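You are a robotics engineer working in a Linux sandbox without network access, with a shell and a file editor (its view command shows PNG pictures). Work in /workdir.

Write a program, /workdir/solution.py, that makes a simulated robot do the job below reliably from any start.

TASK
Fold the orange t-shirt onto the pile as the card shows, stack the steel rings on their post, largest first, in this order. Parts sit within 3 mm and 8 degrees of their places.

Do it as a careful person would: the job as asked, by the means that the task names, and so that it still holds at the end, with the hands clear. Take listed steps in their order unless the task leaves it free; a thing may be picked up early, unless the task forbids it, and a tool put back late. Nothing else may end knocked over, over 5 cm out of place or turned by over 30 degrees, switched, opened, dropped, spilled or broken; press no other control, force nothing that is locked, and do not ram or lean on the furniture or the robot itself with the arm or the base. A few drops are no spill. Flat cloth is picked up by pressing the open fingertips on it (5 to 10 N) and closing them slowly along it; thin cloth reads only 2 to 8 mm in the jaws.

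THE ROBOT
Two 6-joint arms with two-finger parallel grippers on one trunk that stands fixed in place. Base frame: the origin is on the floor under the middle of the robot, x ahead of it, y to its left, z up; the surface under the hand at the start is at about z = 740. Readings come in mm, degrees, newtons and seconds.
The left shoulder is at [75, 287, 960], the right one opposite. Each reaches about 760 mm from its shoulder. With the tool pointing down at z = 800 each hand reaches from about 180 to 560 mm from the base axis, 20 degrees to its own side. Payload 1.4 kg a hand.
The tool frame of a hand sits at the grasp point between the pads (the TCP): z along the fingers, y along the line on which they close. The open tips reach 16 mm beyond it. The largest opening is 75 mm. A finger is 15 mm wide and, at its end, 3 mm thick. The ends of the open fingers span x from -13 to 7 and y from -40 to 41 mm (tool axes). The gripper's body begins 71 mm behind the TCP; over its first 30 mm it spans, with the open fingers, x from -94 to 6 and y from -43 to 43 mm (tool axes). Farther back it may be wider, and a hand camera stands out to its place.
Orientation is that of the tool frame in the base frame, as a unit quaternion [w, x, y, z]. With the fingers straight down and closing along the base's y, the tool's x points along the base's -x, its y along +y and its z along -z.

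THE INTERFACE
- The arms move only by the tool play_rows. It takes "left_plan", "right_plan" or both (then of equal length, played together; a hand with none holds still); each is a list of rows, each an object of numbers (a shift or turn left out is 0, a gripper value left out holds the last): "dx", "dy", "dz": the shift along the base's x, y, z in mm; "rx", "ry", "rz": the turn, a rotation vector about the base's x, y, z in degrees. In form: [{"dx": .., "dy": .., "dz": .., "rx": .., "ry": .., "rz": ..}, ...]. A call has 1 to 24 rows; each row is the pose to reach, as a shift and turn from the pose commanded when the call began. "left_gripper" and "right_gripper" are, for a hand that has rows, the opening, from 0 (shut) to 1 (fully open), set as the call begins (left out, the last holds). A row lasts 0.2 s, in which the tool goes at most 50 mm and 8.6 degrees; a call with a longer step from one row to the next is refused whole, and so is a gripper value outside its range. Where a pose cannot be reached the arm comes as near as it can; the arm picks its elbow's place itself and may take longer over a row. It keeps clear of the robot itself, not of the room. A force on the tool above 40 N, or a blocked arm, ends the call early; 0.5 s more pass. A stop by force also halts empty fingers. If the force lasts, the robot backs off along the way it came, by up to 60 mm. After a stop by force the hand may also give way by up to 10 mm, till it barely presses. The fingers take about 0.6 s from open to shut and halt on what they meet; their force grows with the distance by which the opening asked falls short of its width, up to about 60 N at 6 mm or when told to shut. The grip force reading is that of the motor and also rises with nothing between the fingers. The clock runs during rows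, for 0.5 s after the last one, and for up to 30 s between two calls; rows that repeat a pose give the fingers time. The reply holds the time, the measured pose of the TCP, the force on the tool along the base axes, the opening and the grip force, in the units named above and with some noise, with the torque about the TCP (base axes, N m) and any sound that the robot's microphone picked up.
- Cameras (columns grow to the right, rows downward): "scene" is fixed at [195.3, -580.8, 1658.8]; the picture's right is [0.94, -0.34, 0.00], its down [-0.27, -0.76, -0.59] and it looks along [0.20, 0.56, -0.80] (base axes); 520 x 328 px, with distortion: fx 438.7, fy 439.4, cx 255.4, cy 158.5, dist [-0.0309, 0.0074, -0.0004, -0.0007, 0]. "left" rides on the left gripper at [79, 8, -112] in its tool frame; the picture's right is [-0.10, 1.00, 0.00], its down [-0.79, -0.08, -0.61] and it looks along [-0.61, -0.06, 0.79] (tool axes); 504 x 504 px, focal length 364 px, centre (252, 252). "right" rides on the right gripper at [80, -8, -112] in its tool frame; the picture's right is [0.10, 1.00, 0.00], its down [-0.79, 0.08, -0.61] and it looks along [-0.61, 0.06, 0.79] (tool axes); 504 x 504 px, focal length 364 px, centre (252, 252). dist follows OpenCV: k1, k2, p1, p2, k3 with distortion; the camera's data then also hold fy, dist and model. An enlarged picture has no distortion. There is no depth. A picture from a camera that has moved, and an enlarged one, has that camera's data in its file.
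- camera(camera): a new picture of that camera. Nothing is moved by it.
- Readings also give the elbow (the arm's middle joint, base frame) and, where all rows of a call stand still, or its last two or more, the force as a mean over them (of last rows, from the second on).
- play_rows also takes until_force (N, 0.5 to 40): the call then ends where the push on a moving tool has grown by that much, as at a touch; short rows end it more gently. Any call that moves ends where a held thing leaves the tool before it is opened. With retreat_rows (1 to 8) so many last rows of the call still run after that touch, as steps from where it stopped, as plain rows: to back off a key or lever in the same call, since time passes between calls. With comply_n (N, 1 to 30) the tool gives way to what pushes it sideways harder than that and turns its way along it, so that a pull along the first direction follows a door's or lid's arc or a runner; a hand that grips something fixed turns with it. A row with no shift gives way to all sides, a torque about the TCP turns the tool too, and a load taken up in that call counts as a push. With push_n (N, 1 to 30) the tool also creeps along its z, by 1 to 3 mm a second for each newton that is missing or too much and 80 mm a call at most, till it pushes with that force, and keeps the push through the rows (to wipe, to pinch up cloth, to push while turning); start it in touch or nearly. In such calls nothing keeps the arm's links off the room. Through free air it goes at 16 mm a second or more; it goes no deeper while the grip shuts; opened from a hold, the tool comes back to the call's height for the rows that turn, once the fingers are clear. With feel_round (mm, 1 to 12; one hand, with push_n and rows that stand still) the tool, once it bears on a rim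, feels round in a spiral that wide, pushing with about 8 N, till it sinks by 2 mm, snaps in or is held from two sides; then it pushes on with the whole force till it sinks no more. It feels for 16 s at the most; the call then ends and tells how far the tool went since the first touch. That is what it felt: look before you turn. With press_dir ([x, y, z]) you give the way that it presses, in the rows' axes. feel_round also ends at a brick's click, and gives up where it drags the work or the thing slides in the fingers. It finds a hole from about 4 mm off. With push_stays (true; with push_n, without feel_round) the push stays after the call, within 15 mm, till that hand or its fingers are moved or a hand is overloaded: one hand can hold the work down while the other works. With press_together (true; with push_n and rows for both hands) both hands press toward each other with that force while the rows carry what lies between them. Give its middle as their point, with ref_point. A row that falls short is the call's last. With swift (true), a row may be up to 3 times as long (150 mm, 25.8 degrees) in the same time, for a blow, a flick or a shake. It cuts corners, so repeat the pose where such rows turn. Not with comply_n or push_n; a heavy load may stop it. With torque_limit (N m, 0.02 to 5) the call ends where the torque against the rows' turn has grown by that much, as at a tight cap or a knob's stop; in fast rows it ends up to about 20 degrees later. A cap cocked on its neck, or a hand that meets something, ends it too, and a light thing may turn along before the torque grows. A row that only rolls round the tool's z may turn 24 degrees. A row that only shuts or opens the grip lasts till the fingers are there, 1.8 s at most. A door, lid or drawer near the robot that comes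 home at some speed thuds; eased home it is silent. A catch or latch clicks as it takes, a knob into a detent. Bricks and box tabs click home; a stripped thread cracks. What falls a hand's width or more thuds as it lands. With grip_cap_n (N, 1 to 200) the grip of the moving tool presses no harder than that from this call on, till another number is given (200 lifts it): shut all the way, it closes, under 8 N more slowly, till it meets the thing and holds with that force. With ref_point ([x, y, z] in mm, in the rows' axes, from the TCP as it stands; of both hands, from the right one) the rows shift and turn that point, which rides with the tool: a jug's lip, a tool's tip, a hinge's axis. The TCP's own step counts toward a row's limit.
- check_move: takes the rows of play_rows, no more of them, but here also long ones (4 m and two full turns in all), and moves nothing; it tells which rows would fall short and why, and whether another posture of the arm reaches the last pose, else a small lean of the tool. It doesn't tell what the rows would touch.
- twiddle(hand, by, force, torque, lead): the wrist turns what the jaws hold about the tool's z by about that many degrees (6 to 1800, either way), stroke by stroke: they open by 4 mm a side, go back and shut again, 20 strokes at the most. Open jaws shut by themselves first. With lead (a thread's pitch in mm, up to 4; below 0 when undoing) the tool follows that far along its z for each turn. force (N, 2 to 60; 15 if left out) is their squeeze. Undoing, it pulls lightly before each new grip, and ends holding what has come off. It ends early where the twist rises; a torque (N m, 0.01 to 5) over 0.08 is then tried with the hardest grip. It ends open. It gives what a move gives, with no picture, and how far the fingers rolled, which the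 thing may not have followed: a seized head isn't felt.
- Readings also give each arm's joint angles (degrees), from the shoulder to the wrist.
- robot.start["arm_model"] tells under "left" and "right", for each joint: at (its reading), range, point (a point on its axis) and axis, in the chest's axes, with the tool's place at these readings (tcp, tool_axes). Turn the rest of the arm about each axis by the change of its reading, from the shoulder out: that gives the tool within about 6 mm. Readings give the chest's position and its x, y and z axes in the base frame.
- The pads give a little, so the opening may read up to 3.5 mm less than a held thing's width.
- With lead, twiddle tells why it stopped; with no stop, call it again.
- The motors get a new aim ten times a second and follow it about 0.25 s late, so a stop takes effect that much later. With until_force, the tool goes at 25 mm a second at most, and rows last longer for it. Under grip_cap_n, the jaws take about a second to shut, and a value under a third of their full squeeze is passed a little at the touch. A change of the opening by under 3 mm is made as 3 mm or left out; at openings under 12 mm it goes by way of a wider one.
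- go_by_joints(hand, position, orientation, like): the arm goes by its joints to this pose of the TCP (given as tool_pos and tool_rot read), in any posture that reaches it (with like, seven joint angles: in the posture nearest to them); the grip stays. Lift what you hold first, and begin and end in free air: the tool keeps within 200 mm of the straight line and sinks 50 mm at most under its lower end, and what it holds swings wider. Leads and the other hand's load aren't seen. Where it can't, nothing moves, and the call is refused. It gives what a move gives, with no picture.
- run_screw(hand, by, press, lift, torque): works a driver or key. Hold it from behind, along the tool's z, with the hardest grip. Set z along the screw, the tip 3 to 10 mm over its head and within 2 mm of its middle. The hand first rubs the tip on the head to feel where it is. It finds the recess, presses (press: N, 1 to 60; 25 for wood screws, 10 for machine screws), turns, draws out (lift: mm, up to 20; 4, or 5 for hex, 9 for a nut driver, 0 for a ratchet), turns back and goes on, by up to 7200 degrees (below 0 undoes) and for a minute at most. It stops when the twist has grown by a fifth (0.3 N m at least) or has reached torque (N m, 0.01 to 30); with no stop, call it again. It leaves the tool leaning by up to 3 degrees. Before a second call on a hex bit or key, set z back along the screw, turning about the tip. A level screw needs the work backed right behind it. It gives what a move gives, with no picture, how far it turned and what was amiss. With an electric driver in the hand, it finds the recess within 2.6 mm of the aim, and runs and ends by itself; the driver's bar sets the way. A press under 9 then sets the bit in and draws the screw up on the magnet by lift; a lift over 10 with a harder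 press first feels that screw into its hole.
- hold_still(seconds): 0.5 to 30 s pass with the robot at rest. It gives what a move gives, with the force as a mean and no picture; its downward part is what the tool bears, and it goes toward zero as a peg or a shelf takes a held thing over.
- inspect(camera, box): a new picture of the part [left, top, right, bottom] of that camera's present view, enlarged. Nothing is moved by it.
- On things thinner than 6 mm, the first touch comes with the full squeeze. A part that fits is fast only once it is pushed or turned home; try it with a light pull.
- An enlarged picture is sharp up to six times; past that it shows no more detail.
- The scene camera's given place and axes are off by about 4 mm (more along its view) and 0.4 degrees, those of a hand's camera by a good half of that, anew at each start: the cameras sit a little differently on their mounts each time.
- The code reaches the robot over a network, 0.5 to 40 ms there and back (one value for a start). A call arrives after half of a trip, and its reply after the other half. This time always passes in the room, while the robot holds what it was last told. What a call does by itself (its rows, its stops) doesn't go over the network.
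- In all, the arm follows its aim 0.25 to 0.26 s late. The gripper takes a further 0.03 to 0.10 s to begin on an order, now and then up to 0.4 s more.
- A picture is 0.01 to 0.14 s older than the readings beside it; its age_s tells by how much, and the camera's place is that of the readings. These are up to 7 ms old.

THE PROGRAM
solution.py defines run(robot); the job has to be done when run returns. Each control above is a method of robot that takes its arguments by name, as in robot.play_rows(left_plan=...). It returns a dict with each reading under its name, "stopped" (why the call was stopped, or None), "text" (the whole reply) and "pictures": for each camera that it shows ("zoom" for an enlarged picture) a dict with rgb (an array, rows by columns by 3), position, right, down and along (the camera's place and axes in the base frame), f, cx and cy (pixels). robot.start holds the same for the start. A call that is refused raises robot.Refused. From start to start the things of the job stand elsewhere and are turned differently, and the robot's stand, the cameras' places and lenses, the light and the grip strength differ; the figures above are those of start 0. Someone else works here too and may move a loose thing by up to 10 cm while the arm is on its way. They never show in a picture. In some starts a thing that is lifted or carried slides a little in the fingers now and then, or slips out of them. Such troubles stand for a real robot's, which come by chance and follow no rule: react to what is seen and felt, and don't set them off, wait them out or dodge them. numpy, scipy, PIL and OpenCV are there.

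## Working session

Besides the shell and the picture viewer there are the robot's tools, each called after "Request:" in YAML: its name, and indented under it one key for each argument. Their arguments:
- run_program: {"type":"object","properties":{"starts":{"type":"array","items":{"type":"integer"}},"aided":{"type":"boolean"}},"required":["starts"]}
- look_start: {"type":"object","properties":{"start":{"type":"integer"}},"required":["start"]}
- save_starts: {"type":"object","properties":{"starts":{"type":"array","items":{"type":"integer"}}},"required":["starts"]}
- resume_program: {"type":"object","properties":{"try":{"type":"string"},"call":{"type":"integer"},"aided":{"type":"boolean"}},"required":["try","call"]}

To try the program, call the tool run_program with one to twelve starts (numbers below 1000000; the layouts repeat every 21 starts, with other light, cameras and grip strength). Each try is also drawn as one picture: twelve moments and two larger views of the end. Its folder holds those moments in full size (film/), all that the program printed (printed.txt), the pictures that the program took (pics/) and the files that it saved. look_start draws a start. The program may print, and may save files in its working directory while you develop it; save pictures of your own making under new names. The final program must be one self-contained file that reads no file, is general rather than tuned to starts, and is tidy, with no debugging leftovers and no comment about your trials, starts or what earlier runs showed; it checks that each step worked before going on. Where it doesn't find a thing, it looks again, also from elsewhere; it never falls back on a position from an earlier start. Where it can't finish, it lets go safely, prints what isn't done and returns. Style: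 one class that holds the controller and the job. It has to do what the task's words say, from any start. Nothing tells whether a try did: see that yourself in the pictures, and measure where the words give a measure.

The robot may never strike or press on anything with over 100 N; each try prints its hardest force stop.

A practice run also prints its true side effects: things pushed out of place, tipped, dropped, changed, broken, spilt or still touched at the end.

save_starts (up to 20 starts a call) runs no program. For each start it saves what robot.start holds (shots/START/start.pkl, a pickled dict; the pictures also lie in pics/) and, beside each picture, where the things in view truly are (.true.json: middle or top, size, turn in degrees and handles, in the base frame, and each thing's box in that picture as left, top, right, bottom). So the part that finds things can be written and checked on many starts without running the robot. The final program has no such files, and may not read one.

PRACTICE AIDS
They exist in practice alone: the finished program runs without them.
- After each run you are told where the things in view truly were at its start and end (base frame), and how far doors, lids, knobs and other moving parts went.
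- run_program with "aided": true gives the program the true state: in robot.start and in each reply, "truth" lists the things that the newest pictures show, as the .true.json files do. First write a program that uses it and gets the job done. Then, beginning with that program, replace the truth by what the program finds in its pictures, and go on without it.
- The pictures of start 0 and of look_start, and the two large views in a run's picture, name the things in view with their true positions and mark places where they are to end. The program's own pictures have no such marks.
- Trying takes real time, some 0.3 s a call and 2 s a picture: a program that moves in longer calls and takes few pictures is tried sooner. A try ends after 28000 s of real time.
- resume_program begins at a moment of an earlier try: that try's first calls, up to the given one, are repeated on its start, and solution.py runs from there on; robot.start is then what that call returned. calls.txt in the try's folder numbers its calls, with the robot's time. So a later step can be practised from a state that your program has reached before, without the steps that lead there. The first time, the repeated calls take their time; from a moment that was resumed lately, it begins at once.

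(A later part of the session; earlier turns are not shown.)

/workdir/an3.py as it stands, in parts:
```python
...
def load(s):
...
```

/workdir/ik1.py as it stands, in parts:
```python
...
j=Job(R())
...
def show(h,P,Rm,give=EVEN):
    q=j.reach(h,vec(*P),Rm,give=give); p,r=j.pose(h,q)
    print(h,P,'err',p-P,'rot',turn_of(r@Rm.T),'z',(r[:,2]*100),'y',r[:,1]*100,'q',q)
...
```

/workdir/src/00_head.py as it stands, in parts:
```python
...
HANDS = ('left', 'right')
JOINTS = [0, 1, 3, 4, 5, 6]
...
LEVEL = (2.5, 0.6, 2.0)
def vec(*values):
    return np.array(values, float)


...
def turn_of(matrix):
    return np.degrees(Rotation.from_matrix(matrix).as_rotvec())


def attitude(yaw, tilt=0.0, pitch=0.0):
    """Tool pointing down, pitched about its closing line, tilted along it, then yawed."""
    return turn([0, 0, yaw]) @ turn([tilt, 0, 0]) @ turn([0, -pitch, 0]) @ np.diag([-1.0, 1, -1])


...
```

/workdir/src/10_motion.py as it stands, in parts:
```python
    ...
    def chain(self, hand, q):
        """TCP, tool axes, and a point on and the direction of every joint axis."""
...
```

View /workdir/start0/pics/000_scene.png

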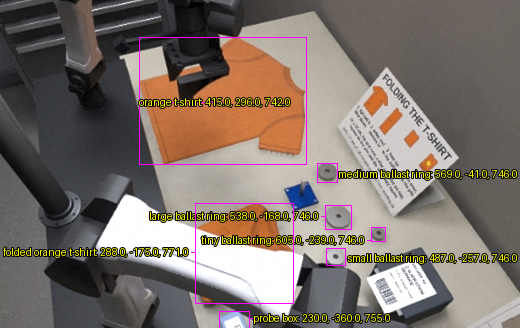

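```bash
cd /workdir; for s in 163 191 98; do echo == $s; grep -v NOTE runs/011_start$s/log.txt | head -14 | cut -c1-220; head -20 runs/011_start$s/calls.txt | cut -c1-200; done; ls runs/011_start163 runs/011_start163/*/ | head -80
```

```text
== 163
{'w': 32, 'rim': 2, 't1': 60, 'hk': 0.4, 'bulge': 0, 'e': 96, 'du': -8} {'w': 44, 'half': 70} {'z': 746, 'off': 0.1}
{'name': 'folded orange t-shirt', 'centre': [297.0, -204.0, 771.0], 'size': [189.0, 229.0, 21.0], 'yaw': -89.0, 'tilt': 0, 'foot_top_z': [761.0, 782.0]}
calib [-1.2 -8.   4.7 -0.2  1.3 -4. ] 0.44
o0 [[214, 78, 742], [194, 410, 742], [534, 517, 743], [566, 14, 743], [637, 271, 742]] top 8.0
STOP 11 stopped in row 4 (left hand): the force on the tool passed its limit at 40 N (the readings are from after the stop); the commanded pose is now the measured one
edge 118 -3.8
[13] press t=28.1 rt=111 tip=[512.6  53.9 742.7] err=[-10.5   2.4  10.7] [0.6 1.8 0.5] z=[0.08, -0.04, -1.0] F=[-3.5, 1.4, 8.0] o=32.0
[14] shut t=29.4 rt=153 tip=[523.4  57.5 743.8] err=[-6.5 -8.5 11.8] [-1.4  0.4 -0.9] z=[0.1, -0.08, -0.99] F=[-13.8, 4.9, 5.1] o=4.0
[15] laid t=33.5 rt=211 tip=[514.  267.1 754.9] err=[ 6.5 -2.1  1.9] [ 2.6 -1.5  1.3] z=[0.09, -0.84, -0.54] F=[-3.9, -2.4, 0.2] o=3.8
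o1 [[350, 79, 742], [197, 370, 742], [516, 514, 741], [585, 290, 762], [634, 289, 742]] top 45.0
edge 123 3.7
[27] press t=48.0 rt=286 tip=[481.4 479.5 740.8] err=[4.  3.3 8.8] [ 0.9 -0.9 -1.9] z=[0.02, 0.01, -1.0] F=[1.4, -1.4, 7.3] o=32.0
[28] shut t=49.4 rt=307 tip=[489.7 473.  741.1] err=[2.2 9.1 9.1] [ 1.  -0.5 -0.9] z=[0.01, 0.02, -1.0] F=[-4.9, -1.3, 4.2] o=4.0
[29] laid t=53.2 rt=360 tip=[517.6 267.6 754.9] err=[-0.6 12.2  1.9] [ 1.5  1.9 -3. ] z=[0.15, 0.79, -0.59] F=[-2.1, 1.4, 2.2] o=3.8
1 5.5 s play_rows
2 6.4 s play_rows
3 6.4 s camera
4 12.2 s play_rows
5 14.5 s play_rows
6 18.1 s play_rows
7 18.8 s play_rows
8 19.6 s play_rows
9 19.6 s camera
10 25.2 s play_rows
11 26.5 s play_rows
12 26.5 s camera
13 28.1 s play_rows
14 29.4 s play_rows
15 33.5 s play_rows
16 34.4 s play_rows
17 35.4 s play_rows
18 36.8 s play_rows
19 40.1 s play_rows
20 40.8 s play_rows
== 191
{'w': 32, 'rim': 2, 't1': 60, 'hk': 0.45, 'bulge': 20, 'e': 98} {} {'out': -4, 'w': 50, 'z': 744, 'off': 0.28}
{'name': 'folded orange t-shirt', 'centre': [288.0, -162.0, 771.0], 'size': [189.0, 229.0, 21.0], 'yaw': -86.0, 'tilt': 0, 'foot_top_z': [761.0, 782.0]}
calib [ 3.1 -8.9 -3.5  2.1  2.8 -2.3] 0.47
o0 [[207, 103, 742], [166, 434, 742], [499, 561, 743], [561, 60, 743], [617, 321, 742]] top 8.0
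edge 148 8.0
[13] press t=26.9 rt=64 tip=[497.6  99.3 734.8] err=[-14.5  15.    2.8] [ 2.   3.7 -0.9] z=[-0.04, 0.02, -1.0] F=[-17.1, 8.3, 3.3] o=31.9
[14] shut t=28.5 rt=97 tip=[512.8 101.5 746.6] err=[-5.2  2.4 14.6] [-0.3  1.1 -1.4] z=[0.01, -0.02, -1.0] F=[-17.0, 5.7, 3.9] o=4.2
[15] laid t=32.3 rt=168 tip=[492.7 317.4 765. ] err=[-3.6  8.8 12. ] [ 1.3  0.1 -1.3] z=[0.09, -0.85, -0.52] F=[-4.0, -2.1, 1.1] o=3.4
o1 [[325, 89, 742], [177, 380, 742], [492, 557, 742], [555, 330, 761], [617, 327, 742]] top 52.0
edge 261 12.9
[27] press t=45.8 rt=245 tip=[451.7 513.4 741.3] err=[ 6.3 -1.6  9.3] [-0.  -1.1 -2.4] z=[0.02, -0.0, -1.0] F=[1.1, -1.1, 6.5] o=31.9
[28] shut t=47.1 rt=266 tip=[454.2 510.4 741.5] err=[-2.1  7.2  9.5] [ 1.4  0.4 -1.2] z=[-0.01, 0.02, -1.0] F=[-4.8, -1.0, 4.6] o=4.2
[29] laid t=50.8 rt=320 tip=[508.4 302.3 751.7] err=[-4.7  6.2 -1.3] [-0.2  2.1 -1.7] z=[0.05, 0.79, -0.61] F=[-3.3, 1.2, 0.7] o=4.2
o2 [[326, 89, 742], [209, 305, 747], [570, 295, 771], [561, 295, 752], [617, 314, 742]] top 44.0
1 5.5 s play_rows
2 6.5 s play_rows
3 6.6 s camera
4 12.0 s play_rows
5 14.1 s play_rows
6 18.1 s play_rows
7 18.8 s play_rows
8 18.8 s camera
9 23.8 s play_rows
10 25.1 s play_rows
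11 26.0 s play_rows
12 26.0 s camera
13 26.9 s play_rows
14 28.5 s play_rows
15 32.3 s play_rows
16 33.2 s play_rows
17 34.1 s play_rows
18 35.0 s play_rows
19 38.0 s play_rows
20 38.7 s play_rows
== 98
{'w': 32, 'rim': 2, 't1': 60, 'hk': 0.45, 'bulge': 0, 'e': 96} {'w': 44, 'half': 70} {'out': 8, 'w': 52, 't': 12, 'p': 30}
{'name': 'folded orange t-shirt', 'centre': [290.0, -202.0, 771.0], 'size': [189.0, 229.0, 21.0], 'yaw': -89.0, 'tilt': 0, 'foot_top_z': [761.0, 782.0]}
calib [-2.8 -3.1 -1.8  3.8 -6.4 -4.5] 0.45
o0 [[189, 40, 742], [167, 373, 742], [507, 481, 743], [540, -23, 743], [611, 234, 742]] top 8.0
edge 75 -7.3
[13] press t=30.0 rt=72 tip=[508.8   9.3 739.9] err=[10.  -8.2  7.9] [-1.2 -2.5 -1.7] z=[0.14, -0.07, -0.99] F=[-2.7, 1.3, 7.7] o=32.0
[14] shut t=31.2 rt=95 tip=[510.8   6.6 739.5] err=[  5.1 -25.4   7.5] [-2.1 -3.2 -1.8] z=[0.15, -0.08, -0.99] F=[-2.3, 0.2, 7.3] o=1.8
[15] laid t=34.9 rt=163 tip=[509.7 206.9 763.2] err=[ 20.3 -25.6  10.2] [-6.8 -6.2 -0.2] z=[0.1, -0.92, -0.39] F=[-4.9, -3.7, 15.6] o=1.8
o1 [[302, 60, 743], [141, 351, 741], [434, 565, 740], [483, 226, 743], [589, 352, 742]] top 48.0
edge 107 -2.9
[27] press t=49.1 rt=254 tip=[405.8 513.3 744.3] err=[ 0.6  5.8 12.3] [ 0.6 -0.6 -1.3] z=[0.01, 0.01, -1.0] F=[-3.0, -1.5, 9.5] o=32.0
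[28] shut t=50.4 rt=271 tip=[419.4 507.2 744. ] err=[ 2. 10. 12.] [ 0.8 -0.8 -1. ] z=[0.01, 0.01, -1.0] F=[-4.4, -1.1, 6.9] o=3.7
[29] laid t=53.8 rt=317 tip=[484.3 318.  752.5] err=[-4.3 13.  -0.5] [-0.1  1.9 -2.1] z=[-0.04, 0.78, -0.63] F=[-4.3, 1.9, 1.6] o=3.5
o2 [[295, 61, 742], [183, 261, 751], [526, 296, 768], [467, 194, 743], [590, 336, 742]] top 47.0
1 5.5 s play_rows
2 8.0 s play_rows
3 8.0 s camera
4 13.4 s play_rows
5 15.6 s play_rows
6 20.0 s play_rows
7 20.7 s play_rows
8 20.7 s camera
9 26.0 s play_rows
10 27.3 s play_rows
11 28.0 s play_rows
12 28.0 s camera
13 30.0 s play_rows
14 31.2 s play_rows
15 34.9 s play_rows
16 35.8 s play_rows
17 36.7 s play_rows
18 37.9 s play_rows
19 40.8 s play_rows
20 41.8 s play_rows
runs/011_start163:
calls.txt
ck_hem.pkl
ck_sides.pkl
ck_slid.pkl
ck_spun.pkl
film
film.png
h0.png
log.txt
o0.png
o1.png
o2.png
o3.png
o4.png
o5.png
o6.png
o7.png
pics
printed.txt
solution.py
t0.png

runs/011_start163/film/:
00_0s.png
01_18s.png
02_34s.png
03_53s.png
04_74s.png
05_94s.png
06_105s.png
07_124s.png
08_151s.png
09_182s.png
10_203s.png
11_237s.png

runs/011_start163/pics/:
000_left.json
000_left.png
000_right.json
000_right.png
000_scene.json
000_scene.png
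004_right.json
004_right.png
012_left.json
012_left.png
016_left.json
016_left.png
028_left.json
028_left.png
033_left.json
033_left.png
046_left.json
046_left.png
062_left.json
062_left.png
077_zoom.json
077_zoom.png
091_left.json
091_left.png
104_left.json
104_left.png
120_zoom.json
120_zoom.png
128_right.json
128_right.png
130_left.json
130_left.png
```

```bash
cd /workdir; python3 - <<'E'
import cv2,glob,numpy as np
rows=[]
for s in (163,191,98):
    fs=sorted(glob.glob(f'runs/011_start{s}/pics/0[0-2]*_left.png'))[1:4]
    print(fs)
    ims=[cv2.resize(cv2.imread(f),(400,400)) for f in fs]
    ims.append(cv2.resize(cv2.imread(sorted(glob.glob(f'runs/011_start{s}/film/*'))[1]),(634,400)))
    rows.append(np.hstack(ims))
cv2.imwrite('pics/m.png',np.vstack(rows))
E
cat runs/011_start163/printed.txt | head -30
```

```text
['runs/011_start163/pics/012_left.png', 'runs/011_start163/pics/016_left.png', 'runs/011_start163/pics/028_left.png']
['runs/011_start191/pics/011_left.png', 'runs/011_start191/pics/016_left.png', 'runs/011_start191/pics/028_left.png']
['runs/011_start98/pics/011_left.png', 'runs/011_start98/pics/016_left.png', 'runs/011_start98/pics/029_left.png']
```

View /workdir/pics/m.png

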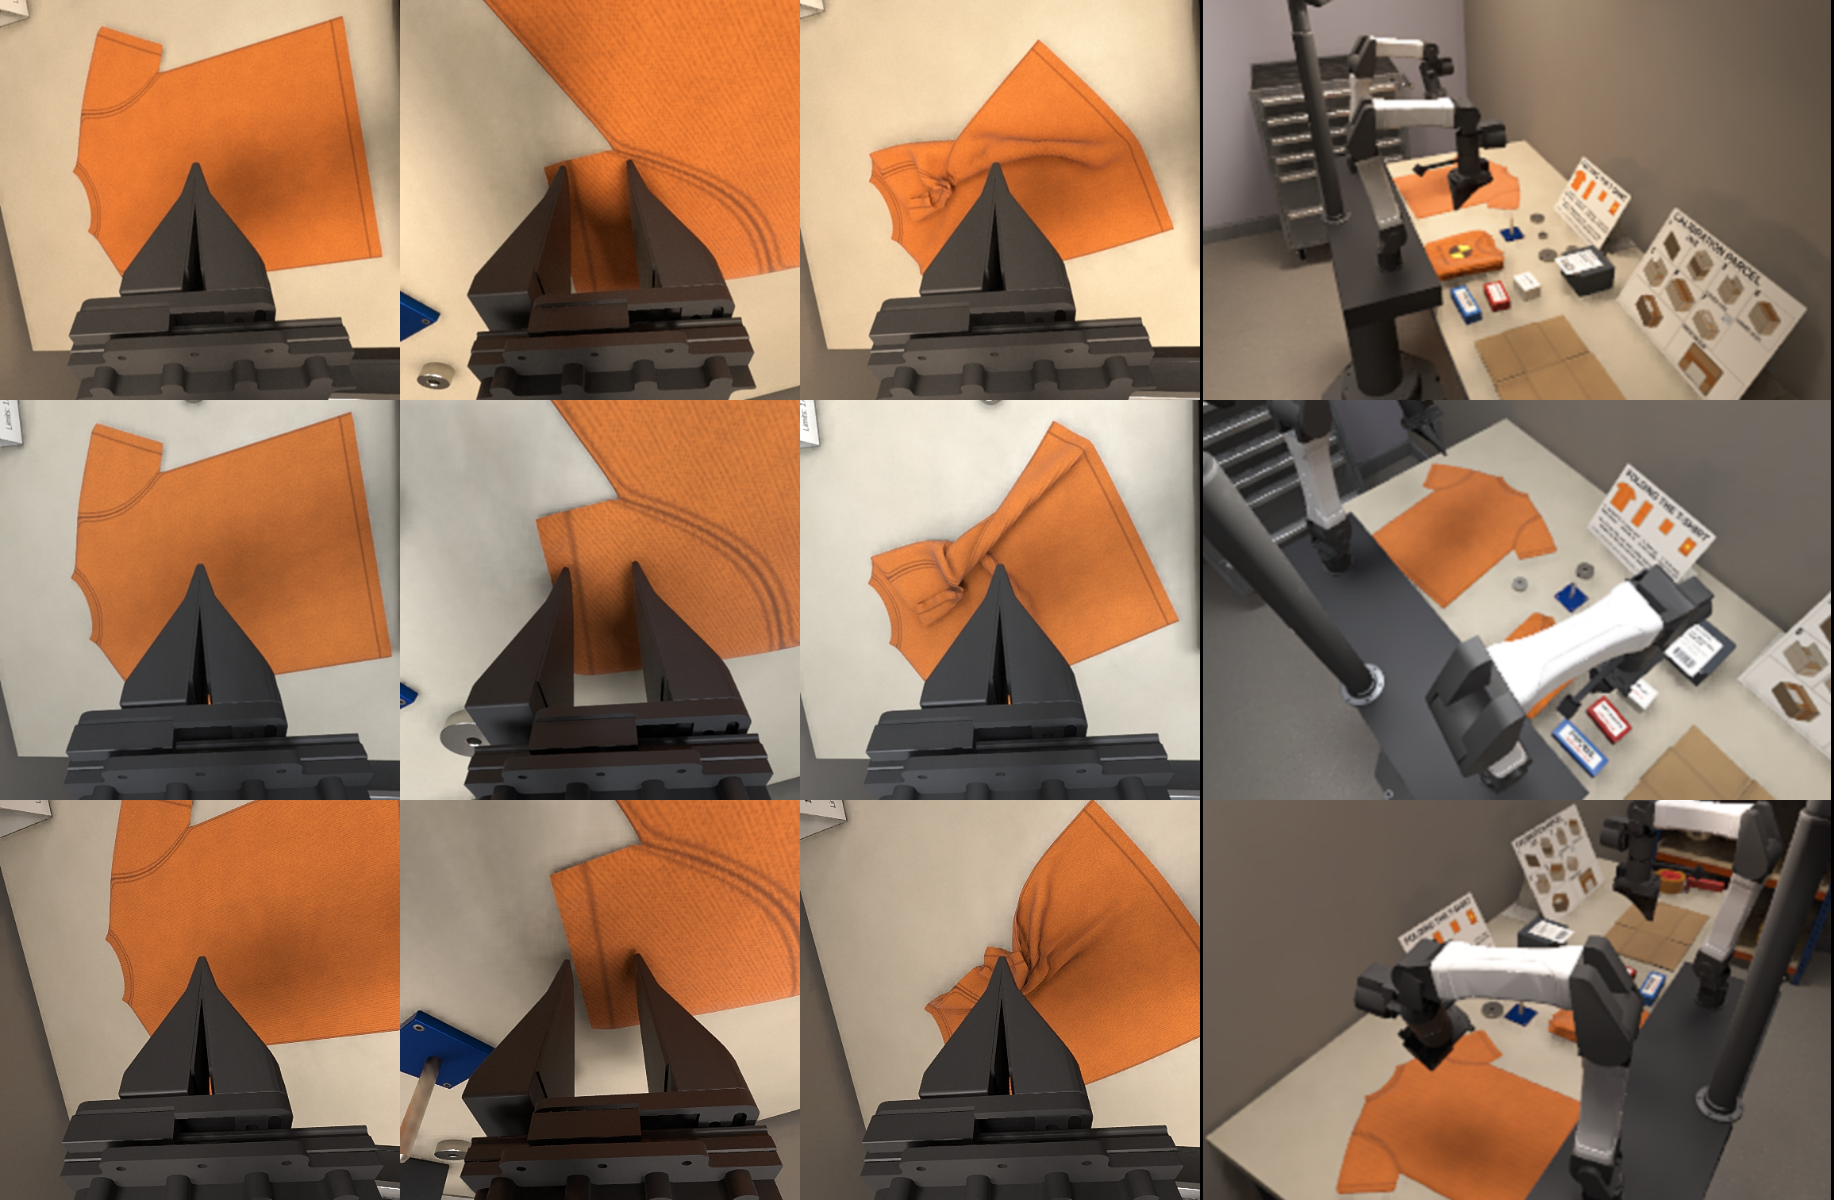

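```bash
cd /workdir; for s in 163 191 98; do echo == $s; head -24 runs/011_start$s/log.txt | cut -c1-420; done; cat runs/011_start163/pics/016_left.json; cat runs/011_start98/pics/016_left.json;  cat runs/011_start191/pics/016_left.json
```

```text
== 163
{'w': 32, 'rim': 2, 't1': 60, 'hk': 0.4, 'bulge': 0, 'e': 96, 'du': -8} {'w': 44, 'half': 70} {'z': 746, 'off': 0.1}
NOTE 1 {"right joints allow a turn about the tool's z of": [250.0, 0.0]}
NOTE 2 {"right joints allow a turn about the tool's z of": [250.0, 0.0]}
NOTE 3 {'taken': ''}
{'name': 'folded orange t-shirt', 'centre': [297.0, -204.0, 771.0], 'size': [189.0, 229.0, 21.0], 'yaw': -89.0, 'tilt': 0, 'foot_top_z': [761.0, 782.0]}
NOTE 4 {"right joints allow a turn about the tool's z of": [170.0, -90.0]}
NOTE 5 {"right joints allow a turn about the tool's z of": [120.0, -100.0]}
NOTE 6 {"left joints allow a turn about the tool's z of": [200.0, -40.0]}
NOTE 7 {"left joints allow a turn about the tool's z of": [200.0, -40.0]}
NOTE 8 {"left joints allow a turn about the tool's z of": [200.0, -40.0]}
NOTE 9 {'taken': ''}
calib [-1.2 -8.   4.7 -0.2  1.3 -4. ] 0.44
o0 [[214, 78, 742], [194, 410, 742], [534, 517, 743], [566, 14, 743], [637, 271, 742]] top 8.0
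NOTE 10 {"left joints allow a turn about the tool's z of": [120.0, -120.0]}
STOP 11 stopped in row 4 (left hand): the force on the tool passed its limit at 40 N (the readings are from after the stop); the commanded pose is now the measured one
NOTE 11 {"left joints allow a turn about the tool's z of": [120.0, -120.0], 'stops so far': '1, the hardest at 40 N', 'stopped in row 4 (left hand)': 'the force on the tool passed its limit at 40 N (the readings are from after the stop); the commanded pose is now the measured one'}
NOTE 12 {'taken': ''}
edge 118 -3.8
NOTE 13 {"left joints allow a turn about the tool's z of": [120.0, -110.0], 'stops so far': '1, the hardest at 40 N'}
[13] press t=28.1 rt=111 tip=[512.6  53.9 742.7] err=[-10.5   2.4  10.7] [0.6 1.8 0.5] z=[0.08, -0.04, -1.0] F=[-3.5, 1.4, 8.0] o=32.0
NOTE 14 {"left joints allow a turn about the tool's z of": [120.0, -120.0], 'stops so far': '1, the hardest at 40 N'}
[14] shut t=29.4 rt=153 tip=[523.4  57.5 743.8] err=[-6.5 -8.5 11.8] [-1.4  0.4 -0.9] z=[0.1, -0.08, -0.99] F=[-13.8, 4.9, 5.1] o=4.0
NOTE 15 {"left joints allow a turn about the tool's z of": [130.0, -110.0], 'stops so far': '1, the hardest at 40 N'}
[15] laid t=33.5 rt=211 tip=[514.  267.1 754.9] err=[ 6.5 -2.1  1.9] [ 2.6 -1.5  1.3] z=[0.09, -0.84, -0.54] F=[-3.9, -2.4, 0.2] o=3.8
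== 191
{'w': 32, 'rim': 2, 't1': 60, 'hk': 0.45, 'bulge': 20, 'e': 98} {} {'out': -4, 'w': 50, 'z': 744, 'off': 0.28}
NOTE 1 {"right joints allow a turn about the tool's z of": [250.0, 0.0]}
NOTE 2 {"right joints allow a turn about the tool's z of": [250.0, 0.0]}
NOTE 3 {'taken': ''}
{'name': 'folded orange t-shirt', 'centre': [288.0, -162.0, 771.0], 'size': [189.0, 229.0, 21.0], 'yaw': -86.0, 'tilt': 0, 'foot_top_z': [761.0, 782.0]}
NOTE 4 {"right joints allow a turn about the tool's z of": [170.0, -90.0]}
NOTE 5 {"right joints allow a turn about the tool's z of": [110.0, -100.0]}
NOTE 6 {"left joints allow a turn about the tool's z of": [200.0, -40.0]}
NOTE 7 {"left joints allow a turn about the tool's z of": [200.0, -40.0]}
NOTE 8 {'taken': ''}
calib [ 3.1 -8.9 -3.5  2.1  2.8 -2.3] 0.47
o0 [[207, 103, 742], [166, 434, 742], [499, 561, 743], [561, 60, 743], [617, 321, 742]] top 8.0
NOTE 9 {"left joints allow a turn about the tool's z of": [120.0, -120.0]}
NOTE 10 {"left joints allow a turn about the tool's z of": [20.0, -20.0]}
NOTE 11 {"left joints allow a turn about the tool's z of": [30.0, -120.0]}
NOTE 12 {'taken': ''}
edge 148 8.0
NOTE 13 {'left hand out of reach, approached as far as the arm can': "row 2 (row 2: the arm can't take that pose from this posture; short by 9.0 mm and 1.0 degrees)", "left joints allow a turn about the tool's z of": [120.0, -110.0]}
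[13] press t=26.9 rt=64 tip=[497.6  99.3 734.8] err=[-14.5  15.    2.8] [ 2.   3.7 -0.9] z=[-0.04, 0.02, -1.0] F=[-17.1, 8.3, 3.3] o=31.9
NOTE 14 {"left joints allow a turn about the tool's z of": [120.0, -120.0]}
[14] shut t=28.5 rt=97 tip=[512.8 101.5 746.6] err=[-5.2  2.4 14.6] [-0.3  1.1 -1.4] z=[0.01, -0.02, -1.0] F=[-17.0, 5.7, 3.9] o=4.2
NOTE 15 {"left joints allow a turn about the tool's z of": [120.0, -120.0]}
[15] laid t=32.3 rt=168 tip=[492.7 317.4 765. ] err=[-3.6  8.8 12. ] [ 1.3  0.1 -1.3] z=[0.09, -0.85, -0.52] F=[-4.0, -2.1, 1.1] o=3.4
NOTE 16 {"left joints allow a turn about the tool's z of": [120.0, -120.0]}
== 98
{'w': 32, 'rim': 2, 't1': 60, 'hk': 0.45, 'bulge': 0, 'e': 96} {'w': 44, 'half': 70} {'out': 8, 'w': 52, 't': 12, 'p': 30}
NOTE 1 {"right joints allow a turn about the tool's z of": [230.0, -30.0]}
NOTE 2 {"right joints allow a turn about the tool's z of": [250.0, 0.0]}
NOTE 3 {'taken': ''}
{'name': 'folded orange t-shirt', 'centre': [290.0, -202.0, 771.0], 'size': [189.0, 229.0, 21.0], 'yaw': -89.0, 'tilt': 0, 'foot_top_z': [761.0, 782.0]}
NOTE 4 {"right joints allow a turn about the tool's z of": [170.0, -90.0]}
NOTE 5 {"right joints allow a turn about the tool's z of": [110.0, -100.0]}
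NOTE 6 {"left joints allow a turn about the tool's z of": [210.0, -40.0]}
NOTE 7 {"left joints allow a turn about the tool's z of": [210.0, -40.0]}
NOTE 8 {'taken': ''}
calib [-2.8 -3.1 -1.8  3.8 -6.4 -4.5] 0.45
o0 [[189, 40, 742], [167, 373, 742], [507, 481, 743], [540, -23, 743], [611, 234, 742]] top 8.0
NOTE 9 {"left joints allow a turn about the tool's z of": [130.0, -110.0]}
NOTE 10 {"left joints allow a turn about the tool's z of": [30.0, -110.0]}
NOTE 11 {"left joints allow a turn about the tool's z of": [130.0, -110.0]}
NOTE 12 {'taken': ''}
edge 75 -7.3
NOTE 13 {"left joints allow a turn about the tool's z of": [0.0, -30.0]}
[13] press t=30.0 rt=72 tip=[508.8   9.3 739.9] err=[10.  -8.2  7.9] [-1.2 -2.5 -1.7] z=[0.14, -0.07, -0.99] F=[-2.7, 1.3, 7.7] o=32.0
NOTE 14 {'left hand out of reach, approached as far as the arm can': "row 1 (row 1: the arm can't take that pose from this posture; short by 37.0 mm and 3.0 degrees)", "left joints allow a turn about the tool's z of": [120.0, -110.0]}
[14] shut t=31.2 rt=95 tip=[510.8   6.6 739.5] err=[  5.1 -25.4   7.5] [-2.1 -3.2 -1.8] z=[0.15, -0.08, -0.99] F=[-2.3, 0.2, 7.3] o=1.8
NOTE 15 {"left joints allow a turn about the tool's z of": [130.0, -100.0]}
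[15] laid t=34.9 rt=163 tip=[509.7 206.9 763.2] err=[ 20.3 -25.6  10.2] [-6.8 -6.2 -0.2] z=[0.1, -0.92, -0.39] F=[-4.9, -3.7, 15.6] o=1.8
NOTE 16 {"left joints allow a turn about the tool's z of": [130.0, -100.0]}
{"position": [427.4, 103.5, 879.0], "right": [0.5242, 0.8515, 0.0116], "down": [0.6366, -0.4009, 0.6587], "along": [0.5655, -0.3379, -0.7523], "f": 363.6, "cx": 252.0, "cy": 252.0, "age_s": 0.03}{"position": [407.5, 64.5, 870.9], "right": [0.5239, 0.8514, 0.0266], "down": [0.6153, -0.3999, 0.6793], "along": [0.589, -0.3395, -0.7333], "f": 363.6, "cx": 252.0, "cy": 252.0, "age_s": 0.027}{"position": [433.8, 134.2, 873.2], "right": [0.4772, 0.8788, 0.0064], "down": [0.691, -0.3797, 0.6151], "along": [0.5429, -0.2892, -0.7885], "f": 363.6, "cx": 252.0, "cy": 252.0, "age_s": 0.023}
```

```bash
cd /workdir; cat runs/*/log.txt | grep NOTE | sed -E 's/^NOTE [0-9]+ //' | sed -E 's/[-0-9.]+/N/g' | cut -c1-260 | sort | uniq -c | sort -rn | head -30; python3 -c "
import pickle
s=pickle.load(open('shots/0/start.pkl','rb'))
print(s.keys()); print(s['text']); print(s['arm_model']['left'])"
```

```text
    811 {"left joints allow a turn about the tool's z of": [N, N]}
    187 {'taken': ''}
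    117 {"left joints allow a turn about the tool's z of": [N, N], "right joints allow a turn about the tool's z of": [N, N]}
    111 {"right joints allow a turn about the tool's z of": [N, N]}
     56 {"left joints allow a turn about the tool's z of": [N, N], 'stops so far': 'N, the hardest at N N'}
     35 {"left joints allow a turn about the tool's z of": [N, N], 'stops so far': N}
     22 {'N times; it has an f, cx and cy of its own': ''}
     22 {"left joints allow a turn about the tool's z of": [N, N], "right joints allow a turn about the tool's z of": [N, N], 'stops so far': N}
     18 {"left joints allow a turn about the tool's z of": [N, N], "right joints allow a turn about the tool's z of": [N, N], 'stops so far': 'N, the hardest at N N'}
     14 {"left joints allow a turn about the tool's z of": [N, N], 'hardest press of base, trunk or arm so far': 'N N', 'stops so far': N}
     12 {"right joints allow a turn about the tool's z of": [N, N], 'stops so far': 'N, the hardest at N N'}
     11 {"left joints allow a turn about the tool's z of": [N, N], "right joints allow a turn about the tool's z of": [N, N], 'hardest press of base, trunk or arm so far': 'N N', 'stops so far': N}
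     10 {'right hand out of reach, approached as far as the arm can': 'row N (row N: joint N, N at its end (N is at the shoulder); short by N mm and N degrees)', "left joints allow a turn about the tool's z of": [N, N], "right joints allow a turn about the tool's z of
     10 {'right hand out of reach, approached as far as the arm can': 'row N (row N: joint N at its end (N is at the shoulder); short by N mm and N degrees)', "left joints allow a turn about the tool's z of": [N, N], "right joints allow a turn about the tool's z of": 
      9 {"right joints allow a turn about the tool's z of": [N, N], 'stops so far': N}
      8 {'left hand out of reach, approached as far as the arm can': "row N (row N: the arm can't take that pose from this posture; short by N mm and N degrees)", "left joints allow a turn about the tool's z of": [N, N]}
      6 {'left hand out of reach, approached as far as the arm can': 'row N (row N: joint N at its end (N is at the shoulder); short by N mm and N degrees)', "left joints allow a turn about the tool's z of": [N, N]}
      6 {"left joints allow a turn about the tool's z of": [N, N], "right joints allow a turn about the tool's z of": [N, N], 'the right forearm leant on something, up to N N': ''}
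      5 {"right joints allow a turn about the tool's z of": [N, N], 'hardest press of base, trunk or arm so far': 'N N', 'stops so far': N}
      4 {'left hand out of reach, approached as far as the arm can': 'row N (row N: joint N at its end (N is at the shoulder); short by N mm and N degrees)', "left joints allow a turn about the tool's z of": [N, N], "right joints allow a turn about the tool's z of": [
      4 {"left joints allow a turn about the tool's z of": [N, N], "right joints allow a turn about the tool's z of": [N, N], 'the right forearm leant on something, up to N N': '', 'stops so far': N, 'stopped in row N (right hand)': 'the arm was blocked (forearm on so
      4 {"left joints allow a turn about the tool's z of": [N, N], "right joints allow a turn about the tool's z of": [N, N], 'stops so far': 'N, the hardest at N N', 'stopped in row N (left hand)': 'the arm was blocked; the commanded pose is now the measured one'}
      3 {'right hand out of reach, approached as far as the arm can': 'row N (row N: joint N at its end (N is at the shoulder); short by N mm and N degrees)', "right joints allow a turn about the tool's z of": [N, N]}
      3 {'right hand out of reach, approached as far as the arm can': "row N (row N: the arm would meet the robot's body; short by N mm and N degrees)", "left joints allow a turn about the tool's z of": [N, N], "right joints allow a turn about the tool's z of": [N, N]
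      3 {"left joints allow a turn about the tool's z of": [N, N], 'stops so far': 'N, the hardest at N N', 'stopped in row N (left hand)': 'the force on the tool passed its limit at N N (the readings are from after the stop); the commanded pose is now the measured on
      3 {"left joints allow a turn about the tool's z of": [N, N], "right joints allow a turn about the tool's z of": [N, N], 'the right forearm leant on something, up to N N': '', 'stops so far': N, 'stopped in row N (right hand)': 'the arm was blocked; the commanded
      3 {"left joints allow a turn about the tool's z of": [N, N], "right joints allow a turn about the tool's z of": [N, N], 'the right forearm leant on something, up to N N': '', 'stops so far': 'N, the hardest at N N'}
      2 {'right hand out of reach, approached as far as the arm can': 'row N (row N: joint N, N at its end (N is at the shoulder); short by N mm and N degrees)', "right joints allow a turn about the tool's z of": [N, N]}
      2 {'right hand out of reach, approached as far as the arm can': 'row N (row N: joint N, N at its end (N is at the shoulder); short by N mm and N degrees)', "right joints allow a turn about the tool's z of": [N, N], 'hardest press of base, trunk or arm so far': '
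      2 {'right hand out of reach, approached as far as the arm can': 'row N (row N: joint N at its end (N is at the shoulder); short by N mm and N degrees)', "right joints allow a turn about the tool's z of": [N, N], 'stops so far': 'N, the hardest at N N'}
dict_keys(['stopped', 'text', 'clock', 'left_tool_pos', 'left_tool_rot', 'left_force', 'left_wrist_torque', 'left_opening', 'left_grip_force', 'left_joint angles', 'left_elbow', 'right_tool_pos', 'right_tool_rot', 'right_force', 'right_wrist_torque', 'right_opening', 'right_grip_force', 'right_joint angles', 'right_elbow', 'chest position', 'chest axes', 'pictures', 'arm_model'])
clock: 0.0
left_tool_pos: [256.6, 87.2, 1026.3]
left_tool_rot: [-0.002, 0.008, 1.0, -0.008]
left_force: [-0.7, 0.0, 0.5]
left_wrist_torque: [-0.01, -0.01, 0.01]
left_opening: 74.9
left_grip_force: 0.1
left_joint angles: [41.1, 11.4, 0.0, 81.5, 86.7, 89.2, 40.3]
left_elbow: [113.9, 251.9, 1219.2]
right_tool_pos: [252.7, -478.3, 1002.9]
right_tool_rot: [-0.003, 0.008, 1.0, -0.003]
right_force: [0.0, 0.1, 0.2]
right_wrist_torque: [0.05, -0.02, -0.01]
right_opening: 74.9
right_grip_force: 0.1
right_joint angles: [-36.9, 5.5, 0.0, 93.6, 80.9, 90.4, -36.0]
right_elbow: [96.2, -327.3, 1223.0]
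chest position: [0.1, -0.1, 960.1]
chest axes: [[1.0, 0.0, 0.0], [0.0, 1.0, 0.0], [0.0, 0.0, 1.0]]
{'at': [41.14, 11.42, 0.0, 81.46, 86.74, 89.18, 40.29], 'range': [[-148.0, 173.0], [-88.0, 118.0], [0.0, 0.0], [2.0, 175.0], [-88.0, 88.0], [2.0, 178.0], [-118.0, 118.0]], 'point': [[60.0, 300.0, -40.9], [75.0, 286.8, 0.0], [75.0, 286.8, 0.0], [114.4, 252.4, 258.8], [301.0, 89.5, 306.4], [331.1, 63.2, 232.6], [301.2, 88.6, 197.1]], 'axis': [[0.0, 0.0, -1.0], [0.6579, 0.7531, 0.0], [0.0, 0.0, 0.0], [0.6579, 0.7531, 0.0], [0.6579, 0.7531, 0.0], [0.7531, -0.6579, 0.0066], [0.0045, 0.0152, 0.9999]], 'slides': [False, False, False, False, False, False, False], 'tcp': [256.6, 87.3, 66.3], 'tool_axes': [[-0.9999, 0.0149, 0.0042], [0.0148, 0.9998, -0.0153], [-0.0045, -0.0152, -0.9999]]}
```

```bash
cd /workdir; cat > ik3.py <<'E'
exec(open('ik1.py').read().split("if __name__")[0])
import glob
np.set_printoptions(precision=1,suppress=True,linewidth=170)
for P in [(512,54,766),(512,85,732),(500,17,732),(540,30,732)]:
    show('left',P,attitude(3-29),LEVEL)
# reach vs elbow
for e in (5,10,14,18,22,26,30,35,40,45,50):
    q=vec(0,60,e,0,90,0); tcp,rot,pts,ax=j.chain('left',q); print(e,np.linalg.norm((pts[3]-pts[1])[[0,2]]).round(1))
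# model error against readings
for f in sorted(glob.glob('runs/011*/ck_*.pkl'))[:16]:
    d=pickle.load(open(f,'rb')); j.arms=d['arms']; st=d['state']
    for h in HANDS:
        q=np.array(st[h+'_joint angles'])[JOINTS]; p,Rm=j.chain(h,q)[:2]; w=st[h+'_tool_rot']
        Rr=Rotation.from_quat(w[1:]+w[:1]).as_matrix()
        print(h[0],q,p-st[h+'_tool_pos'],turn_of(Rm@Rr.T),end=' | ')
    print()
E
python3 ik3.py
```

```text
left (512, 54, 766) err [-0.  0. -0.] rot [-2.4 -4.9  0. ] z [  8.6  -4.2 -99.5] y [43.8 89.9 -0. ] q [28.4 78.7 22.  73.8 90.2  2.4]
left (512, 85, 732) err [-0.  0. -0.] rot [-0.7 -1.5 -0. ] z [   2.6   -1.2 -100. ] y [43.8 89.9  0. ] q [25.5 82.7 22.  73.7 90.  -0.5]
left (500, 17, 732) err [-0.  0. -0.] rot [-3. -6.  0.] z [ 10.4  -5.1 -99.3] y [43.8 89.9 -0.1] q [32.5 82.5 22.  68.9 90.7  6.4]
left (540, 30, 732) err [-0.  0. -0.] rot [ -5.6 -11.4  -0. ] z [ 19.8  -9.7 -97.5] y [43.9 89.9 -0.1] q [29.3 82.5 22.  62.7 90.7  3.3]
5 514.8
10 516.0
14 516.3
18 515.9
22 514.9
26 513.3
30 511.1
35 507.4
40 502.8
45 497.2
50 490.7
l [-19.7   8.8  90.8  82.2  58.3  68.2] [ 0.  -0.1  0.6] [ 0.1 -0.   0.1] | r [ 31.   -9.7 116.8  60.   70.5 -55.8] [-0.1 -0.   0. ] [ 0.1 -0.1 -0. ] | 
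l [-19.9   9.   90.7  81.   58.   68. ] [ 0.2 -0.2  0.1] [-0.   0.1  0. ] | r [ -6.1  -7.9 102.9  84.9  91.   -7.4] [-0.  -0.3  0.2] [ 0.   0.  -0.1] | 
l [-19.6   8.8  90.5  82.   58.3  68.1] [-0.2 -0.3  0. ] [0.  0.1 0.1] | r [ 30.6  -9.9 116.8  61.5  71.7 -57.2] [-0.2 -0.5 -0.2] [-0.  0.  0.] | 
l [-19.6   9.2  90.2  82.4  58.2  66.9] [-0.  -0.5  0.1] [ 0. -0. -0.] | r [ 30.9  -9.8 117.   60.1  70.4 -55.9] [0.3 0.2 0.5] [ 0.1 -0.   0.1] | 
l [-13.4   5.5  94.3  77.4  58.3  75.8] [0.4 0.1 0.1] [ 0.1 -0.   0.1] | r [ 29.8 -10.5 117.5  62.5  71.4 -57.8] [0.5 0.2 0.3] [ 0.1 -0.1  0.1] | 
l [-13.7   6.   94.   78.2  58.5  74.3] [ 0.1  0.  -0.1] [ 0.  -0.  -0.1] | r [ -7.2  -7.5 103.1  85.   90.6  -6.7] [ 0.3 -0.1  0. ] [-0.1 -0.  -0. ] | 
l [-13.5   5.7  94.2  77.8  58.2  75.2] [0.2 0.  0.6] [-0.1 -0.1  0. ] | r [ 29.9  -9.5 117.2  61.4  70.8 -58.9] [-0.5 -0.3 -0.1] [ 0. -0. -0.] | 
l [-13.4   6.4  93.8  77.8  57.8  73. ] [ 0.1 -0.   0.4] [-0.  -0.1  0.1] | r [ 29.9 -10.7 117.9  62.6  71.4 -57.9] [0.  0.1 0.5] [ 0.1 -0.1  0. ] | 
l [-17.4   8.1  91.8  79.8  58.4  70. ] [-0.   0.  -0.5] [ 0.   0.1 -0. ] | r [ 29.8  -9.5 116.9  62.1  70.9 -59. ] [ 0.1 -0.  -0.1] [ 0.  0. -0.] | 
l [-17.5   7.3  92.1  80.3  58.2  70.4] [-0.4 -0.5  0.2] [-0.1  0.  -0. ] | r [ -7.2  -7.3 103.   84.7  90.5  -6.7] [ 0.2 -0.2 -0. ] [ 0.  -0.   0.1] | 
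l [-17.3   7.6  91.9  80.8  58.3  70.1] [-0.3 -0.2 -0.2] [-0.   0.1 -0. ] | r [ 29.9  -9.5 117.4  61.4  70.9 -59. ] [-0.  -0.4 -0.1] [-0.1  0.1 -0. ] | 
l [-17.1   7.8  92.1  80.1  58.8  71.5] [ 0.  -0.3 -0.1] [-0.   0.   0.1] | r [ 29.6  -9.6 117.2  62.2  70.9 -59. ] [ 0.2 -0.5 -0.1] [-0.1 -0.  -0.1] | 
l [-16.2   7.   93.1  79.2  58.1  71.6] [0.1 0.  0.2] [-0.  -0.1  0.1] | r [ 29.5  -9.8 116.7  63.   71.3 -59.5] [ 0.  -0.   0.1] [ 0.  -0.1 -0. ] | 
l [-16.3   7.2  93.   79.3  57.9  71.4] [ 0.1 -0.3 -0.1] [-0.  -0.  -0.2] | r [ -6.1  -9.6 105.1  84.1  90.9  -7. ] [ 0.1 -0.1 -0.2] [ 0.1  0.1 -0. ] | 
l [-16.3   7.1  93.   79.4  58.3  70.9] [ 0.  -0.  -0.2] [-0.1 -0.  -0. ] | r [ 29.5  -9.5 117.   61.4  70.6 -59.4] [-0.2 -0.3 -0.4] [-0.   0.1  0.1] | 
l [-16.2   7.8  92.5  80.2  58.2  71.2] [ 0.3 -0.2  0. ] [-0.  -0.  -0.1] | r [ 29.7  -9.9 117.   63.1  71.4 -59.5] [-0.  -0.2 -0.1] [ 0.1 -0.  -0.1] | 
```

```bash
cd /workdir; cat > tab2.py <<'E'
import json,pickle,numpy as np
for s in range(20):
    T={}
    for c in ('scene','left','right'):
        for t in json.load(open(f'shots/{s}/pics/000_{c}.true.json'))['things']: T[t['name']]=t
    out=[]
    for n in ('large','medium','small','tiny'):
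        t=T.get(n+' ballast ring')
        if t:
            x,y=t['centre'][:2]; out.append(f"{n[0]}({x:.0f},{y:.0f}) R{np.hypot(x-60,y+300):.0f} L{np.hypot(x-60,y-300):.0f}")
    p=T.get('folded orange t-shirt')
    print(s,p and p['centre'][:2],' '.join(out))
print({k:(v['size'],v.get('tilt')) for k,v in T.items()})
E
python3 tab2.py; python3 - <<'E'
import cv2,numpy as np
ims=[cv2.imread(f'/workdir/shots/{s}/pics/000_scene.png') for s in range(20)]
ims=[cv2.resize(i,(460,290),interpolation=cv2.INTER_AREA) for i in ims]
for s,i in enumerate(ims): cv2.putText(i,str(s),(5,20),0,.7,(0,255,0),2)
cv2.imwrite('/workdir/pics/m.png',np.vstack([np.hstack(ims[i:i+4]) for i in range(0,20,4)]))
E
```

```text
0 [288.0, -175.0] l(538,-168) R496 L669 m(569,-41) R571 L613 s(487,-257) R429 L702 t(605,-239) R548 L767
1 [302.0, -90.0] l(480,-180) R437 L638 m(606,-109) R578 L682 s(597,-243) R540 L764 t(479,4) R518 L513
2 None l(490,-164) R451 L633 m(565,-47) R565 L613 s(403,33) R478 L435 t(533,-235) R477 L714
3 [310.0, -138.0] l(537,-164) R496 L665 m(558,-43) R560 L605 s(642,-273) R583 L817 t(483,-242) R427 L688
4 [352.0, -230.0] l(530,-280) R470 L747 m(640,-117) R608 L714 s(604,-238) R548 L765 t(541,-379) R487 L832
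5 [295.0, -94.0] l(480,-180) R437 L638 m(602,-74) R587 L659 s(553,-212) R501 L711 t(671,-268) R612 L834
6 [302.0, -116.0] l(485,-200) R437 L656 m(566,-89) R548 L638 s(605,-170) R560 L720 t(558,-278) R498 L763
7 [298.0, -101.0] l(614,-129) R580 L701 m(569,-46) R569 L615 s(477,11) R520 L507 t(400,-273) R341 L666
8 [307.0, -148.0] l(578,-137) R543 L678 m(623,83) R681 L603 s(494,-263) R436 L711 t(567,-254) R509 L751
9 [301.0, -169.0] l(488,-303) R428 L739 m(598,-114) R569 L679 s(600,-321) R540 L823 t(522,-193) R474 L676
10 None l(503,-189) R457 L660 m(591,-197) R541 L727 s(607,-20) R614 L634 t(414,36) R488 L442
11 [303.0, -235.0] l(491,-247) R434 L696 m(591,-194) R541 L725 s(594,-306) R534 L808 t(520,-316) R460 L769
12 [294.0, -123.0] l(514,-241) R458 L706 m(600,-14) R611 L625 s(494,-150) R459 L625 t(592,-126) R560 L682
13 [305.0, -167.0] l(539,-214) R487 L703 m(605,-102) R580 L677 s(545,-324) R486 L790 t(471,-325) R412 L748
14 [300.0, -198.0] l(552,-105) R529 L637 m(530,-307) R470 L768 s(604,-299) R544 L809 t(606,-206) R554 L744
15 [301.0, -193.0] l(493,-220) R440 L677 m(603,-135) R568 L696 s(517,-305) R457 L758 t(571,-230) R516 L736
16 [307.0, -200.0] l(538,-285) R478 L755 m(595,-79) R579 L656 s(619,-290) R559 L813 t(569,-181) R523 L700
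17 [305.0, -156.0] l(518,-225) R464 L697 m(516,-325) R457 L774 s(510,-52) R514 L571 t(576,-147) R538 L683
18 [305.0, -120.0] l(500,-172) R458 L645 m(581,-50) R578 L628 s(587,-274) R528 L779 t(490,4) R527 L522
19 [317.0, -246.0] l(540,-295) R480 L764 m(658,-5) R667 L671 s(620,-196) R570 L748 t(490,-411) R444 L831Traceback (most recent call last):
  File "/workdir/tab2.py", line 13, in <module>
    print({k:(v['size'],v.get('tilt')) for k,v in T.items()})
              ~^^^^^^^^
KeyError: 'size'
```

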